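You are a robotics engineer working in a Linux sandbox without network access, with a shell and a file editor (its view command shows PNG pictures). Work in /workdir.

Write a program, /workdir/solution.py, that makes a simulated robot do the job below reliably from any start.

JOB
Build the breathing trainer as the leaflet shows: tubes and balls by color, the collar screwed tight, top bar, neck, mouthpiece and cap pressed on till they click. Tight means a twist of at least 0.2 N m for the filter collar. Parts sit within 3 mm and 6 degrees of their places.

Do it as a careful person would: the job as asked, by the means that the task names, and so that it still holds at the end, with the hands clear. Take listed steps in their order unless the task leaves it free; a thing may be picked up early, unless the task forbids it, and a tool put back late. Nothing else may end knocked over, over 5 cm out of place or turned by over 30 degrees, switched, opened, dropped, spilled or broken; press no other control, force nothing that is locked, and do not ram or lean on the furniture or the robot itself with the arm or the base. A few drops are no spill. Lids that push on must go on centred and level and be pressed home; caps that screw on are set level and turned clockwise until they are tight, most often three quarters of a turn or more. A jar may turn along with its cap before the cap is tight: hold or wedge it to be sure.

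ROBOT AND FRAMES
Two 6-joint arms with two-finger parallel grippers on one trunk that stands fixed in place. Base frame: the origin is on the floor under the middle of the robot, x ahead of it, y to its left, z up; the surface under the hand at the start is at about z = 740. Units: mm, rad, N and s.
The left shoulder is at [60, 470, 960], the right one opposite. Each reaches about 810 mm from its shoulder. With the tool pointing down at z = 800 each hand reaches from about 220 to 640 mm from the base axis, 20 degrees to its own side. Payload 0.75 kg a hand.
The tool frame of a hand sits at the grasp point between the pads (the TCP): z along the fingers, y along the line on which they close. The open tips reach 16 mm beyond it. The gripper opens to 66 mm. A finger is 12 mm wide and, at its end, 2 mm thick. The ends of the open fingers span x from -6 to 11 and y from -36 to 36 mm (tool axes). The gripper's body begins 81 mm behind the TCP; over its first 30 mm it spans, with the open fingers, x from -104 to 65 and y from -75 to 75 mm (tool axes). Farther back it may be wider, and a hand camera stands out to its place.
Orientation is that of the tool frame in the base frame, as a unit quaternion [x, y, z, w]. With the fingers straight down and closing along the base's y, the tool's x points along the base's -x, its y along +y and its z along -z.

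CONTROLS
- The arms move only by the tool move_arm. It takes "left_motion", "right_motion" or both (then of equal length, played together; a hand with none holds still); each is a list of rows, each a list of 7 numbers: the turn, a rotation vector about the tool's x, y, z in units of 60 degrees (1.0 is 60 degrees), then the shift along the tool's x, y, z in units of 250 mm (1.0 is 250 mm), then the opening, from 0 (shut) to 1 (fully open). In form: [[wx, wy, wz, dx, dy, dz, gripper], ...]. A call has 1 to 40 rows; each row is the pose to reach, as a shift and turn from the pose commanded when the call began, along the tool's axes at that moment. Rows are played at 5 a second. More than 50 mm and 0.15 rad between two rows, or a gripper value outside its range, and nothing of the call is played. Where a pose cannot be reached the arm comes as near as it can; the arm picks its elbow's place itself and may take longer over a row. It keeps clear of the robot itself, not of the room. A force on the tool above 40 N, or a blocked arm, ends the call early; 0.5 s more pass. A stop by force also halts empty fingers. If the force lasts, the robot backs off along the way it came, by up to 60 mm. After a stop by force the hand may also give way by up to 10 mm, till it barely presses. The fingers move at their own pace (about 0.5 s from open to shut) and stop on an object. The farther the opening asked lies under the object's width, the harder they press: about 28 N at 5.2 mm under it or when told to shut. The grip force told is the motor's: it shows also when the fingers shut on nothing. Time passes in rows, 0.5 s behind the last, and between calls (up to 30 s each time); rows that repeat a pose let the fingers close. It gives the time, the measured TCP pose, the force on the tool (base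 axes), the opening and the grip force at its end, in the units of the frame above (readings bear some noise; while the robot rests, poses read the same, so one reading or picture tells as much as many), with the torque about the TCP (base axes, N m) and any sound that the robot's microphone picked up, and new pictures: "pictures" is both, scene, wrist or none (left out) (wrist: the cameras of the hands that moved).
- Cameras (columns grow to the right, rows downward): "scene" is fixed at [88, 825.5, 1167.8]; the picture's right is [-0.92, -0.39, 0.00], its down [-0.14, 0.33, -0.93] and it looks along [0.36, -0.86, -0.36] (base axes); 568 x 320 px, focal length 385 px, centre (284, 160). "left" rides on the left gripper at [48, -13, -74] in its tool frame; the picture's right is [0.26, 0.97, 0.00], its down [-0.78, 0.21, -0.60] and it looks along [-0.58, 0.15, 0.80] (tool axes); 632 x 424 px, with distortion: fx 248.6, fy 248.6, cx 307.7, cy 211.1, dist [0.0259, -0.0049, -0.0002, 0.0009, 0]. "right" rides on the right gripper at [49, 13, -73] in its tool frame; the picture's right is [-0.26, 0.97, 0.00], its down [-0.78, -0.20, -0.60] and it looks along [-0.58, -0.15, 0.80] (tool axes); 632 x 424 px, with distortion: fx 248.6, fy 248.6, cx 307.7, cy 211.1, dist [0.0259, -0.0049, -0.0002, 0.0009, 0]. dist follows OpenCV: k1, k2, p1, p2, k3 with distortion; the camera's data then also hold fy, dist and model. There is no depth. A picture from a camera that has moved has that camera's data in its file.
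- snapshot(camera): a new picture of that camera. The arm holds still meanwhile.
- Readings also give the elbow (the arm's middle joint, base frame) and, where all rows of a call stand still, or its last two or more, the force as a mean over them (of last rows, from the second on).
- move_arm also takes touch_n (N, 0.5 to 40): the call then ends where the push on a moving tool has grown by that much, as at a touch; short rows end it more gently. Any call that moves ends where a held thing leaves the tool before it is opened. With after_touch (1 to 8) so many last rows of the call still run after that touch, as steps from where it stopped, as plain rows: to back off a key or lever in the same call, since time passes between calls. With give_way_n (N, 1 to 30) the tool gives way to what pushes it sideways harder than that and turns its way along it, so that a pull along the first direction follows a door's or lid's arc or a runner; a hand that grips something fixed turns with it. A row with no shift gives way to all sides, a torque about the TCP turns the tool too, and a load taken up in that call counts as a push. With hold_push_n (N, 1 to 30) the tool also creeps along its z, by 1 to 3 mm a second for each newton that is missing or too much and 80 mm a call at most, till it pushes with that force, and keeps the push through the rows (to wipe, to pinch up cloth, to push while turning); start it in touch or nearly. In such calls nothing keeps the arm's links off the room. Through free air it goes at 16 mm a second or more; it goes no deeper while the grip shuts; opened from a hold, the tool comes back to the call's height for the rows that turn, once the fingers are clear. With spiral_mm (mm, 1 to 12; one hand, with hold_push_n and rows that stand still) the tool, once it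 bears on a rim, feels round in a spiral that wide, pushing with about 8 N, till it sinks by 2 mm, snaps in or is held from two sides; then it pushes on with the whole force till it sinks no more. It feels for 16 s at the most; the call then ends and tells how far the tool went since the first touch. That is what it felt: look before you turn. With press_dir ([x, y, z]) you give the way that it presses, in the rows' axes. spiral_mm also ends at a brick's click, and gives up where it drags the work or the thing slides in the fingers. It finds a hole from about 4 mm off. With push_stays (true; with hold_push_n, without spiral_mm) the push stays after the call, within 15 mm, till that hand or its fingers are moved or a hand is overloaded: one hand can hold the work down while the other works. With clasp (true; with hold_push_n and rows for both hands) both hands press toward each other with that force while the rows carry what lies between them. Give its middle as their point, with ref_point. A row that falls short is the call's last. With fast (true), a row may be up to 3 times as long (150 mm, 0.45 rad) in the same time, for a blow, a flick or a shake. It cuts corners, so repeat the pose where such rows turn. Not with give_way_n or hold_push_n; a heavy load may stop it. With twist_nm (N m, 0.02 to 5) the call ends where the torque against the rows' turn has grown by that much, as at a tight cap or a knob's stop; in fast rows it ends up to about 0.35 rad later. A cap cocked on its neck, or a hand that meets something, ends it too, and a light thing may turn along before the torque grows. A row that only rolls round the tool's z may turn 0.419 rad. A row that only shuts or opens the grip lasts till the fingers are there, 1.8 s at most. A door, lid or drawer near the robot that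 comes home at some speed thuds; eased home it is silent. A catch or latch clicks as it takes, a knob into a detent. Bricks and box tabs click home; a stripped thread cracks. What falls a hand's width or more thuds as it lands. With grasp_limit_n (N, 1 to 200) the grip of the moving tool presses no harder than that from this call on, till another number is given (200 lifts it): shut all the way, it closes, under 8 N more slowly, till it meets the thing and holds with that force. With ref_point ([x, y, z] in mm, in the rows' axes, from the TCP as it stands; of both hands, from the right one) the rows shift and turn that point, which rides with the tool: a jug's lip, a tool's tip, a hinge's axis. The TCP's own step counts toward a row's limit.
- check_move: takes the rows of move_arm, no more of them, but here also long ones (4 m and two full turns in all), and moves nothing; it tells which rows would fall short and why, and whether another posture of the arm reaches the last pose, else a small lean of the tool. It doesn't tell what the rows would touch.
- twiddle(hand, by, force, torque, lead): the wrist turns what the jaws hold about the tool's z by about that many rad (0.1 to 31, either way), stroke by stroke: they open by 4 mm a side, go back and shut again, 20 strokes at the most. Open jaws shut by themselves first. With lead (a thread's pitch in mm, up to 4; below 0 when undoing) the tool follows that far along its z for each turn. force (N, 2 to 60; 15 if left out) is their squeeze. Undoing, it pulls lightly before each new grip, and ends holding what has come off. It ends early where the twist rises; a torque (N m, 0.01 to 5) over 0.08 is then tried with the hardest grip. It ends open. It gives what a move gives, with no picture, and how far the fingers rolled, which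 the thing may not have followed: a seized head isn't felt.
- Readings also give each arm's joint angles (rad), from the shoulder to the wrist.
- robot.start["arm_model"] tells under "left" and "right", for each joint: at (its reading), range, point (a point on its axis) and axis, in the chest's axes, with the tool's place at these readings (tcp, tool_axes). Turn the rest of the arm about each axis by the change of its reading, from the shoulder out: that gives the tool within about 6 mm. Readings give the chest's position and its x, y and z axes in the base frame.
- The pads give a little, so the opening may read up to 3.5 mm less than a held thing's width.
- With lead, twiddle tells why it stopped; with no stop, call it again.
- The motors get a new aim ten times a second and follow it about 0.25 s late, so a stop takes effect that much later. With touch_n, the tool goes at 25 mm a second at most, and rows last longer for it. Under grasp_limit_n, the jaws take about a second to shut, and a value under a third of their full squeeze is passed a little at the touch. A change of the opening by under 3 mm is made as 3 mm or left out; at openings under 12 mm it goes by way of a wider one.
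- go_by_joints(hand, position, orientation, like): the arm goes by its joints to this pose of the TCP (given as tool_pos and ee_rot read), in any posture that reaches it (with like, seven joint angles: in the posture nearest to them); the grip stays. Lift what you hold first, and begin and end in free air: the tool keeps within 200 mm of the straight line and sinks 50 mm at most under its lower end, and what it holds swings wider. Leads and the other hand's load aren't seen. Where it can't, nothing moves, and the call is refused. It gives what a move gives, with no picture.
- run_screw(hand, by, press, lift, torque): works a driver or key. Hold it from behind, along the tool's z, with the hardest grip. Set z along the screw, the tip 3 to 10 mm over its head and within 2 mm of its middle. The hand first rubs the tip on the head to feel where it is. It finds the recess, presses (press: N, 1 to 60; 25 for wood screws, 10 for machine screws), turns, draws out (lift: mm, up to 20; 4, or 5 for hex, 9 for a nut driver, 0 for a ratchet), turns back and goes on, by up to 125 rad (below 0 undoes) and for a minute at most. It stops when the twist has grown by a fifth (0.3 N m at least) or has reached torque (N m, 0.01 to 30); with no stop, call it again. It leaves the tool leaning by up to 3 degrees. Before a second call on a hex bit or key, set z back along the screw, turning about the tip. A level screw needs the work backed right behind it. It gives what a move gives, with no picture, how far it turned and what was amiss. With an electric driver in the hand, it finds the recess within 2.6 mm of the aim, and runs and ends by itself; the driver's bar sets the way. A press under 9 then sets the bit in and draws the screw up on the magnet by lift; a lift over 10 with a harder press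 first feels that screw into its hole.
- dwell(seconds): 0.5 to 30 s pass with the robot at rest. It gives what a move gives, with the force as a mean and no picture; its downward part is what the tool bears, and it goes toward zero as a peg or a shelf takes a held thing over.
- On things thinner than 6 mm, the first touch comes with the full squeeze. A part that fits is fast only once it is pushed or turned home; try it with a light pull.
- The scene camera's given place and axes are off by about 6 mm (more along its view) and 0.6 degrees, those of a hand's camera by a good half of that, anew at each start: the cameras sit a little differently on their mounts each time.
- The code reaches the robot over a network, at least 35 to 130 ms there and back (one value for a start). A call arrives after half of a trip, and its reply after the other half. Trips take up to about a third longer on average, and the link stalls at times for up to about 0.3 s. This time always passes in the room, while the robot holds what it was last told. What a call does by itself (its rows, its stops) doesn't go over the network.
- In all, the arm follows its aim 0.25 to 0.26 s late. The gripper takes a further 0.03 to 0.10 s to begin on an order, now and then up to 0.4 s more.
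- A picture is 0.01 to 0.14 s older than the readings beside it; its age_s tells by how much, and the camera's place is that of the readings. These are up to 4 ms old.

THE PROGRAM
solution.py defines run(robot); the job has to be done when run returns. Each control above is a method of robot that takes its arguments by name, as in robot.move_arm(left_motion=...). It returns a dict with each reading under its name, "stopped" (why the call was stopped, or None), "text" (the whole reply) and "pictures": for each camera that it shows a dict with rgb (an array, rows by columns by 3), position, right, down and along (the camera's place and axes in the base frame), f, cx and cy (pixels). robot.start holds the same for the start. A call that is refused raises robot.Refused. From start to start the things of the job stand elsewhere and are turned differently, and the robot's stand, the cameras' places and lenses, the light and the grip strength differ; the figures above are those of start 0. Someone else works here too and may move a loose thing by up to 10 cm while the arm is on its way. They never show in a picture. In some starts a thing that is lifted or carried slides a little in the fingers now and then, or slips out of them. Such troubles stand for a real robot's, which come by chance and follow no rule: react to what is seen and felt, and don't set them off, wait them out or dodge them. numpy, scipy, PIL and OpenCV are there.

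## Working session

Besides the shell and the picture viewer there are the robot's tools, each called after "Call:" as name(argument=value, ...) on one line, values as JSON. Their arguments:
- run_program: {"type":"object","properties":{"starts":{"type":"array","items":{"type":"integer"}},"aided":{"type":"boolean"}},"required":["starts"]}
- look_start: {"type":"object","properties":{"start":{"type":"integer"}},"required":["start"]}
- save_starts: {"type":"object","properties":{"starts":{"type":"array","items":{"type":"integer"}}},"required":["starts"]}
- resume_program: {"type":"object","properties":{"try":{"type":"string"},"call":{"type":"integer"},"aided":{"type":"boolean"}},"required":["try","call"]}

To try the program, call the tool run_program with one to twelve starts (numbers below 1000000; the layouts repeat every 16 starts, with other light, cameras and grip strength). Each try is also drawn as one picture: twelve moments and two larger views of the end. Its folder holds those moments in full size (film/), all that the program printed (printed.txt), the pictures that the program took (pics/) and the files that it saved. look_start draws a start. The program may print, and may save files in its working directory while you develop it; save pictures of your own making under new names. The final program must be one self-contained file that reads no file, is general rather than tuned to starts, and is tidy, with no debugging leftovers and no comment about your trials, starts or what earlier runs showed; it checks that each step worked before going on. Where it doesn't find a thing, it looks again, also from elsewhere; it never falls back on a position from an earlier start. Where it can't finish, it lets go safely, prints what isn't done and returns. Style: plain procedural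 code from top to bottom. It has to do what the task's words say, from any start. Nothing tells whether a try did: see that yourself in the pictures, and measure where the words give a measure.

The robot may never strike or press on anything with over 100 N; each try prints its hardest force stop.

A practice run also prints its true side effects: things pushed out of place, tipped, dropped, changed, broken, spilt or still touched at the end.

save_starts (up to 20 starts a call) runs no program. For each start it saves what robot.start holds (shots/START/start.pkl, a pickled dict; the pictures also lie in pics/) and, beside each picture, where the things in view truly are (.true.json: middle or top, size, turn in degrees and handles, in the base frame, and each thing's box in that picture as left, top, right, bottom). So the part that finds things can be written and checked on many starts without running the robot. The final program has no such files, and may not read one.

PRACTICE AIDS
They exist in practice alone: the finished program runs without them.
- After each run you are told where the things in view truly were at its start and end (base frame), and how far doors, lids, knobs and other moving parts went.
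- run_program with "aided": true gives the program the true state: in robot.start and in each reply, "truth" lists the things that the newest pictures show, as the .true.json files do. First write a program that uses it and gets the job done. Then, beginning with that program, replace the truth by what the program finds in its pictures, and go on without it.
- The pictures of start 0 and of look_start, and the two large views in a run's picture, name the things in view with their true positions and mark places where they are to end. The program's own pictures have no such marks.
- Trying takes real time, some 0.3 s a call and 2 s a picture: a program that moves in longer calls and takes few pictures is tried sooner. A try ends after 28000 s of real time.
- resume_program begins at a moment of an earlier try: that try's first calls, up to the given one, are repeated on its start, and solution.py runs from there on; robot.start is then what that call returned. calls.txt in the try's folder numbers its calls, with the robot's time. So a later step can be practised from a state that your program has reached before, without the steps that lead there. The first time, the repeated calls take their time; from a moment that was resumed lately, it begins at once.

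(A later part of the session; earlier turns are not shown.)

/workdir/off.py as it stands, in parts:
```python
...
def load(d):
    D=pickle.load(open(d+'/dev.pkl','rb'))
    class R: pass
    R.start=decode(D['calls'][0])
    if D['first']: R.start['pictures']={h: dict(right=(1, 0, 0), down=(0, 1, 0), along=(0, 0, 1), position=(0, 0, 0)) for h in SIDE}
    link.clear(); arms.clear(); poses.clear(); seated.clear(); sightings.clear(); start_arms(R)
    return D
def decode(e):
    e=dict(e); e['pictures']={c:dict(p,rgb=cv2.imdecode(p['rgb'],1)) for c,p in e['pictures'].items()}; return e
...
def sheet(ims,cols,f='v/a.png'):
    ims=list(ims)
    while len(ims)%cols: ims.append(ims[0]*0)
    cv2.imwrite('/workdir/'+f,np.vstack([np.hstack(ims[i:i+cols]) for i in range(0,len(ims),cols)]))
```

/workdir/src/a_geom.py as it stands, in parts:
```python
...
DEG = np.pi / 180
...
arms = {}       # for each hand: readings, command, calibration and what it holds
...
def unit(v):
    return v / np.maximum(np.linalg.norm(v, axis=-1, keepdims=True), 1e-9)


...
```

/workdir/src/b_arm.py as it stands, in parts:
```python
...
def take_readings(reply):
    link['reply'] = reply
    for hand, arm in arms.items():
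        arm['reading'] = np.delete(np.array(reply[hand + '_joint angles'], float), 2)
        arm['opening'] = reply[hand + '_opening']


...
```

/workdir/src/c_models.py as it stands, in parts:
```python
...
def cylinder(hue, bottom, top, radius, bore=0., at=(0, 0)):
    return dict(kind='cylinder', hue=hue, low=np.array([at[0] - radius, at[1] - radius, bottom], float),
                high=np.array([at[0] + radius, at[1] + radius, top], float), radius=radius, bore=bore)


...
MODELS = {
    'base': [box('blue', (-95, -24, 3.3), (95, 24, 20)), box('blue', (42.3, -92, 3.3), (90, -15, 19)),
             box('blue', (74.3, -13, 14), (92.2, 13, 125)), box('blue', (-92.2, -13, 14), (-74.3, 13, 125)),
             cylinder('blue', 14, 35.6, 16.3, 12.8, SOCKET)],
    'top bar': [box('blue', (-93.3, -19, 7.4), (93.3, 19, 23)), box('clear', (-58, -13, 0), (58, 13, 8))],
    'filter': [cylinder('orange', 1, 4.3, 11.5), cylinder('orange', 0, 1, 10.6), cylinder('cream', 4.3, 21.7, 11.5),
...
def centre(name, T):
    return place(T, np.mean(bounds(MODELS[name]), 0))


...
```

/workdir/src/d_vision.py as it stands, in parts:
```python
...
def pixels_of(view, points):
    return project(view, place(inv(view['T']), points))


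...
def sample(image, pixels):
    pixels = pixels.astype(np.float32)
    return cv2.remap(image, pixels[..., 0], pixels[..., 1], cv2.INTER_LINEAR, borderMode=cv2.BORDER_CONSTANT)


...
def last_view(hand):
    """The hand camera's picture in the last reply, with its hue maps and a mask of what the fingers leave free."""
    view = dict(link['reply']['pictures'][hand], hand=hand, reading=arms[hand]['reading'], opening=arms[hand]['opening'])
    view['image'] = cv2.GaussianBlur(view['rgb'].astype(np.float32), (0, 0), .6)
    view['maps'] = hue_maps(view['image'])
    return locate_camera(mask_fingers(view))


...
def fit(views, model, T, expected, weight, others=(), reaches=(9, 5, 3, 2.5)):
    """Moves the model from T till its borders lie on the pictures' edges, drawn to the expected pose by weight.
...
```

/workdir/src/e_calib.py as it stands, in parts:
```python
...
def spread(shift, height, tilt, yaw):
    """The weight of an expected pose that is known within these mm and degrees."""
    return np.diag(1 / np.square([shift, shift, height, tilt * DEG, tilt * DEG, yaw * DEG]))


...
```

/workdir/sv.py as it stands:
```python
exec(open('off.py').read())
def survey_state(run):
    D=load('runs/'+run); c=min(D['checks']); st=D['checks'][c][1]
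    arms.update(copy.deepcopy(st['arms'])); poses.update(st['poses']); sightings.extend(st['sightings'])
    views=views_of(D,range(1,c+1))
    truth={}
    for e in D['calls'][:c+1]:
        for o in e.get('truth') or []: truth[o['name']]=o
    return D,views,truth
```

```bash
cd /workdir && export OMP_NUM_THREADS=1 OPENBLAS_NUM_THREADS=1; cat > /tmp/t.py <<'E'
exec(open('sv.py').read())
ims=[]; data=[]
for run in open('sruns').read().split():
    D,views,truth=survey_state(run); P=pickle.load(open('runs/'+run+'/found.pkl','rb')); T=P['neck']
    best=[]
    for v in views:
        f=fit([v],MODELS['neck'],T,T,spread(3,2,2,4),reaches=(5,2.5))
        if f['count']>40 and f['score']>.3:
            d=centre('neck',T)-v['T'][:3,3]; best.append((np.linalg.norm(d)*(1+abs(unit(d)@T[:3,2])),v,f['T']))
    best.sort(key=lambda b:b[0])
    for _,v,Tf in best[:2]: data.append((v,Tf))
    _,v,Tf=best[0]
    # rectified image in plane through the axis, facing the camera
    a=Tf[:3,2]; d=unit(centre('neck',Tf)-v['T'][:3,3]); s=unit(np.cross(a,d))
    z,x=np.meshgrid(np.arange(-6,80,.2),np.arange(-17,17,.2))
    im=sample(v['rgb'],pixels_of(v,Tf[:3,3]+z[...,None]*a+x[...,None]*s))[:,:,::-1].copy()
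    for k in range(0,80,10): im[:8,int((k+6)*5)]=(0,0,255)
    for r in (-12,12): im[int((r+17)*5),::12]=(0,0,255)
    ims.append(im)
sheet(ims[:12],3)
pickle.dump(data,open('/tmp/neck.pkl','wb'))
E
python /tmp/t.py
```

```text
(no output)
```

View /workdir/v/a.png

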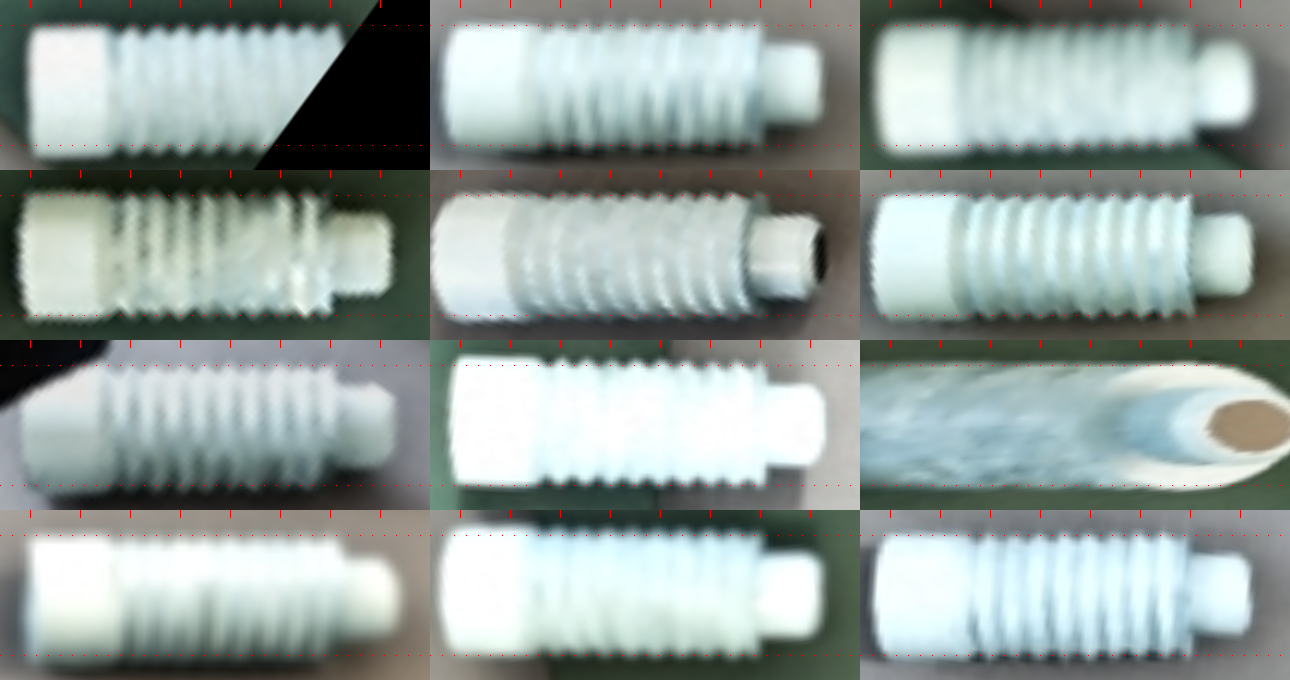

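```bash
cd /workdir && export OMP_NUM_THREADS=1 OPENBLAS_NUM_THREADS=1; cat >> sv.py <<'E'
def logged_views(run,name,labels=None):
    D=load('runs/'+run); out=[]
    for f in D['fits']:
        if f['name']==name and (labels is None or f['label'] in labels):
            take_readings(decode(D['calls'][f['call']])); arms[f['hand']]['mount']=f['mount']; arms[f['hand']]['mount_error']=np.zeros(6)
            v=last_view(f['hand']); v['T']=f['camera']; out.append((v,f))
    return out
E
cat > /tmp/t.py <<'E'
exec(open('sv.py').read())
data=pickle.load(open('/tmp/neck.pkl','rb'))[::2]
close=[(v,f['T']) for v,f in logged_views('016_start13','neck')]
def M(p,ribs):
    r1,h1,rr,top,rs,rt,H=p
    m=[cylinder('cyan',0,h1,r1),cylinder('cyan',h1,top,10.2 if ribs else rr)]
    if ribs: m+=[cylinder('cyan',z-.8,z+.8,rr) for z in top-.8-5*np.arange(9)]
    return m+[cylinder('cyan',top,H-2.2,rs),cylinder('cyan',H-2.2,H,rt),cylinder('dark',H,H+.1,5.5)]
def ev(m):
    a=[fit([v],m,T,T,spread(3,2,2,4),reaches=(4,2.5,2.5))['score'] for v,T in data]; b=[fit([v],m,T,T,spread(3,2,2,4),reaches=(6,4,2.5,2.5))['score'] for v,T in close]
    return np.mean(a),np.array(b)
np.set_printoptions(precision=2)
print('old',ev(MODELS['neck']))
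for ribs in (0,1):
    p=np.array([12.5,15,12.2 if ribs else 11.8,60,8.3,6.6,72]); sc=lambda r:r[0]+r[1].mean(); best=ev(M(p,ribs)); print(ribs,best)
    for st in (.5,.25):
        for i in range(7):
            for sg in (1,-1):
                while True:
                    q=p.copy(); q[i]+=sg*st*(2 if i in(1,3,6) else 1); r=ev(M(q,ribs))
                    if sc(r)>sc(best)+.002: p,best=q,r
                    else: break
    print(ribs,p,best,flush=True)
E
time python /tmp/t.py
```

```text
old (np.float64(0.6537285136733691), array([0.46, 0.36, 0.5 , 0.29]))
0 (np.float64(0.7627705615383539), array([0.62, 0.39, 0.53, 0.3 ]))
0 [12.75 15.   12.05 60.    8.3   5.35 72.  ] (np.float64(0.7692671422582011), array([0.7 , 0.41, 0.6 , 0.39]))
1 (np.float64(0.6539165596739462), array([0.71, 0.3 , 0.49, 0.27]))
1 [12.75 15.   12.7  60.    8.55  5.6  72.  ] (np.float64(0.6360780982905048), array([0.78, 0.36, 0.6 , 0.36]))
real	0m25.481s
user	0m25.173s
sys	0m0.247s
```

```bash
cd /workdir && export OMP_NUM_THREADS=1 OPENBLAS_NUM_THREADS=1; cat > /tmp/t.py <<'E'
exec(open('off.py').read())
np.set_printoptions(precision=2,suppress=True)
for run in ('014_start13','013_start10','013_start13'):
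    D=pickle.load(open('runs/'+run+'/dev.pkl','rb')); C=D['calls']; n=0
    for i,e in enumerate(C):
        if e.get('stopped') and n<2:
            n+=1; h='right' if 'right' in e['stopped'] else 'left'; print(run,i,e['stopped'][:200])
            for j in range(i-1,i+5):
                r=np.delete(np.array(C[j][h+'_joint angles']),2); c=C[j+1]['commands'][h]
                print('  ',j,C[j][h+'_tool_pos'],'lag',(c-r)/DEG,C[j][h+'_force'],C[j][h+'_opening'])
E
python /tmp/t.py
```

```text
014_start13 535 stopped in row 2 (right hand): the held thing left the tool; the commanded pose is now the measured one
   534 [383.6, -45.5, 822.6] lag [-0.11 -0.82 -0.05  0.14  0.33  1.18] [0.5, -0.8, -0.5] 15.7
   535 [385.9, -48.2, 822.9] lag [ 0.   -1.4   0.    0.   -0.01  0.  ] [-2.8, -4.7, -0.9] 0.0
   536 [386.0, -48.2, 823.0] lag [ 0.   -1.4   0.12  0.   -0.07  0.  ] [-2.8, -3.7, 0.0] 0.0
   537 [386.0, -48.1, 823.1] lag [ 0.   -1.4   0.12  0.   -0.07  0.  ] [-1.8, -3.6, -0.8] 0.0
   538 [386.1, -48.0, 823.2] lag [ 0.   -1.4   0.12  0.   -0.07  0.  ] [-1.5, -2.4, -1.2] 0.0
   539 [386.1, -48.0, 823.3] lag [ 0.   -1.4   0.12  0.   -0.01  0.  ] [-2.2, -3.0, -0.2] 0.0
013_start13 338 stopped in row 3 (right hand): the force on the tool passed its limit at 40 N (the readings are from after the stop); the commanded pose is now the measured one
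   337 [384.3, -33.1, 816.0] lag [-0.09 -0.23  0.41 -0.01  0.18  0.13] [-4.3, -4.7, 27.4] 16.5
   338 [384.0, -33.3, 816.3] lag [ 0.   -1.32  0.    0.   -0.01  0.  ] [-3.1, -3.1, 3.4] 16.5
   339 [383.9, -33.3, 816.4] lag [ 0.   -1.32  0.    0.   -0.12  0.  ] [-2.1, -1.4, 0.7] 16.5
   340 [383.9, -33.3, 816.5] lag [-0.11 -1.32  0.    0.   -0.01  0.  ] [-1.6, -2.0, 0.8] 16.5
   341 [381.9, -35.8, 841.8] lag [ 0.   -1.36 -0.65  0.16  0.43 -0.29] [-0.6, -0.1, -0.9] 16.5
   342 [384.5, -32.1, 816.5] lag [-0.06 -1.1   0.15  0.16 -0.01 -0.09] [0.3, 0.5, 11.1] 16.5
013_start13 345 stopped in row 3 (right hand): the force on the tool passed its limit at 41 N (the readings are from after the stop); the commanded pose is now the measured one
   344 [386.5, -29.6, 816.3] lag [ 0.06 -0.02  0.3  -0.14 -0.59  0.1 ] [-8.1, -11.3, 27.1] 16.5
   345 [386.6, -29.1, 816.7] lag [ 0.   -1.34  0.    0.   -0.01  0.  ] [-2.1, -3.0, 4.9] 16.5
   346 [386.5, -29.4, 817.0] lag [ 0.   -1.34  0.    0.   -0.24  0.  ] [-4.1, -5.5, 1.2] 16.5
   347 [386.5, -29.5, 817.0] lag [ 0.11 -1.34  0.    0.   -0.01  0.  ] [-0.4, -0.5, 0.9] 16.5
   348 [385.1, -30.8, 841.8] lag [ 0.   -1.69 -0.44  0.05  0.41  0.1 ] [-1.5, -1.6, -2.1] 16.5
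   349 [386.9, -29.1, 817.1] lag [-0.04 -1.    0.09  0.05 -0.06 -0.17] [-4.2, -6.3, 5.3] 16.5
```

```bash
cd /workdir && export OMP_NUM_THREADS=1 OPENBLAS_NUM_THREADS=1; grep -h "fit seated" runs/014_*/log.txt runs/013_*/log.txt | awk '{print $4,$5,$7,$8}' | sort | tr '\n' ';'; echo; cat t13.py; cat > /tmp/t.py <<'E'
import json,glob,cv2
for f in sorted(glob.glob('shots/6/pics/*.true.json'))+sorted(glob.glob('shots/6/*.true.json')):
    for o in json.load(open(f)) if isinstance(json.load(open(f)),list) else json.load(open(f)).get('things',[]):
        if o['name'] in('red banded tube','dust cap'): print(f,o)
E
python /tmp/t.py; ls runs/017_start22/pics | head -30 | tr '\n' ' '
```

```text
filter score 55 err;filter score 56 err;filter score 68 err;green ball 0.0 0;green ball 0.0 0;green ball 0.0 0;green ball 0.0 0;green tube 0.36 79;green tube 0.6 104;green tube 0.68 104;green tube 0.72 94;green tube 0.74 103;red ball 0.0 0;red ball 0.0 0;red ball 0.0 0;red ball 1.0 6;red tube 0.44 84;red tube 0.53 81;red tube 0.61 96;red tube 0.68 83;red tube 0.68 97;red tube 0.71 93;top bar 0.81 101;top bar 0.83 98;top bar 0.95 146;top bar 0.95 148;yellow ball 0.0 0;yellow ball 0.0 0;yellow ball 0.0 0;yellow ball 0.0 0;yellow tube 0.67 82;yellow tube 0.7 93;yellow tube 0.71 88;yellow tube 0.72 91;yellow tube 0.78 88;yellow tube 0.83 99;
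exec(open('off.py').read())
import json
def truth(s):
    tr={}
    for f in sorted(glob.glob(f'shots/{s}/pics/*.true.json')):
        for o in json.load(open(f))['things']: tr[o['name']]=o
    return tr
def world(s):
    tr=truth(s); poses.clear(); seated.clear(); o=tr['trainer board']; poses['mat']=frame(o['centre'][:2]+[740],about(2,(o['yaw']+90)*DEG))
    o=tr.get('trainer leaflet')
    if o: R=about(2,(o['yaw']+90)*DEG); poses['leaflet']=frame(o['centre']-R@[96.5,0,133],R@about(1,30*DEG))
    poses['base']=true_base(tr['trainer base'])
    for n in PARTS:
        o=tr[TN[n]]; R=np.eye(3)
        if n=='top bar': R=about(2,o['yaw']*DEG)
        elif o['tilt']>45 and 'ball' not in n: R=about(2,(0 if 'tube' in n else 180+o['yaw']%50-25)*DEG)@about(1,np.pi/2)
        poses[n]=set_down(n,np.array(o['centre']),R)
def desc(m):
    f=lambda T:'%d/%d'%(np.arccos(-T[2,2])/DEG,inverse(m['hand'],T)[0][5]/DEG)
    return '%s%.1f(%s>%s)'%(m['hand'][0],m['cost'],f(m['pick']),f(m['leave']))
D=load('runs/009_start17')
for h in SIDE: arms[h]['reading']=joints_for(h,frame((280,400*SIDE[h],1000),downward(0,0)))
for s in eval(sys.argv[1]):
    world(s); t=time.time(); out=[]
    for k in range(3):
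        m=plan_base()
        if not m: out.append('BASE FAIL'); break
        poses['base']=m['goal']; out.append(desc(m))
        if m['last']: break
    T=poses['base']; out.append('base %s %d c%.1f'%(place(inv(poses['mat']),T[:3,3])[:2].round(),np.arctan2(T[1,0],T[0,0])/DEG,base_cost(T)))
    for n in PARTS:
        o=[]
        for k in range(4):
            m=plan_part(n)
            if not m: o.append('FAIL'); break
            o.append(desc(m))
            if m['seating']: break
            poses[n]=m['goal']
        poses[n]=poses['base']@frame(SEATS[n]); seated.append(n)
        if len(o)>1 or 'FAIL' in o or m['cost']>3: out.append(n+':'+' '.join(o))
    print(s,int(time.time()-t),' | '.join(out),flush=True)
shots/6/pics/000_left.true.json {'name': 'red banded tube', 'centre': [644.0, 156.0, 767.0], 'size': [31.0, 31.0, 104.0], 'yaw': -76.0, 'tilt': 77, 'foot_top_z': [733.0, 800.0], 'box': [245, 229, 271, 280]}
shots/6/pics/000_left.true.json {'name': 'dust cap', 'centre': [335.0, -225.0, 753.0], 'size': [24.0, 23.0, 19.0], 'yaw': -126.0, 'tilt': 19, 'foot_top_z': [738.0, 767.0], 'box': [-18, -7, 1, 8]}
shots/6/pics/000_right.true.json {'name': 'red banded tube', 'centre': [644.0, 156.0, 767.0], 'size': [31.0, 31.0, 104.0], 'yaw': -76.0, 'tilt': 77, 'foot_top_z': [733.0, 800.0]}
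shots/6/pics/000_right.true.json {'name': 'dust cap', 'centre': [335.0, -225.0, 753.0], 'size': [24.0, 23.0, 19.0], 'yaw': -126.0, 'tilt': 19, 'foot_top_z': [738.0, 767.0], 'box': [278, 59, 301, 86]}
shots/6/pics/000_scene.true.json {'name': 'red banded tube', 'centre': [644.0, 156.0, 767.0], 'size': [31.0, 31.0, 104.0], 'yaw': -76.0, 'tilt': 77, 'foot_top_z': [733.0, 800.0], 'box': [297, 138, 336, 162]}
shots/6/pics/000_scene.true.json {'name': 'dust cap', 'centre': [335.0, -225.0, 753.0], 'size': [24.0, 23.0, 19.0], 'yaw': -126.0, 'tilt': 19, 'foot_top_z': [738.0, 767.0], 'box': [241, 242, 258, 260]}
000_left.json 000_left.png 000_right.json 000_right.png 000_scene.json 000_scene.png 004_left.json 004_left.png 006_left.json 006_left.png 009_left.json 009_left.png 012_left.json 012_left.png 014_left.json 014_left.png 017_left.json 017_left.png 019_left.json 019_left.png 023_right.json 023_right.png 026_right.json 026_right.png 028_right.json 028_right.png 031_right.json 031_right.png 033_right.json 033_right.png 
```

```bash
cd /workdir && export OMP_NUM_THREADS=1 OPENBLAS_NUM_THREADS=1; grep -h "fit seated.*ball" runs/014_start10/log.txt | cut -c1-40; python - <<'E'
import cv2,numpy as np,glob
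a=[cv2.imread(f)[::-1,::-1] for f in ['runs/017_start22/pics/006_left.png','runs/017_start22/pics/009_left.png','runs/017_start22/pics/012_left.png']]
b=[cv2.imread(f)[::-1,::-1] for f in sum([glob.glob('runs/014_start10/pics/%03d_*.png'%c) for c in (183,204,223)],[])]
print(len(b))
cv2.imwrite('v/a.png',cv2.resize(np.vstack([np.hstack(a),np.hstack(b)]),None,fx=.85,fy=.85,interpolation=cv2.INTER_AREA))
E
```

```text
[183]   fit seated red ball score 0.0 0 
[204]   fit seated yellow ball score 0.0
[223]   fit seated green ball score 0.0 
1Traceback (most recent call last):
  File "<stdin>", line 5, in <module>
    return _nx.concatenate(arrs, 0, dtype=dtype, casting=casting)
           ~~~~~~~~~~~~~~~^^^^^^^^^^^^^^^^^^^^^^^^^^^^^^^^^^^^^^^
ValueError: all the input array dimensions except for the concatenation axis must match exactly, but along dimension 1, the array at index 0 has size 1896 and the array at index 1 has size 632
```

```bash
cd /workdir && export OMP_NUM_THREADS=1 OPENBLAS_NUM_THREADS=1; python - <<'E'
import cv2,numpy as np,glob,pickle
a=[cv2.imread(f)[::-1,::-1] for f in ['runs/017_start22/pics/006_left.png','runs/017_start22/pics/009_left.png','runs/017_start22/pics/012_left.png']]
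D=pickle.load(open('runs/014_start10/dev.pkl','rb'))
b=[cv2.imdecode(list(D['calls'][c]['pictures'].values())[0]['rgb'],1)[::-1,::-1,::-1] for c in (183,204,223)]
cv2.imwrite('v/a.png',cv2.resize(np.vstack([np.hstack(a),np.hstack(b)]),None,fx=.85,fy=.85,interpolation=cv2.INTER_AREA))
E
```

```text
(no output)
```

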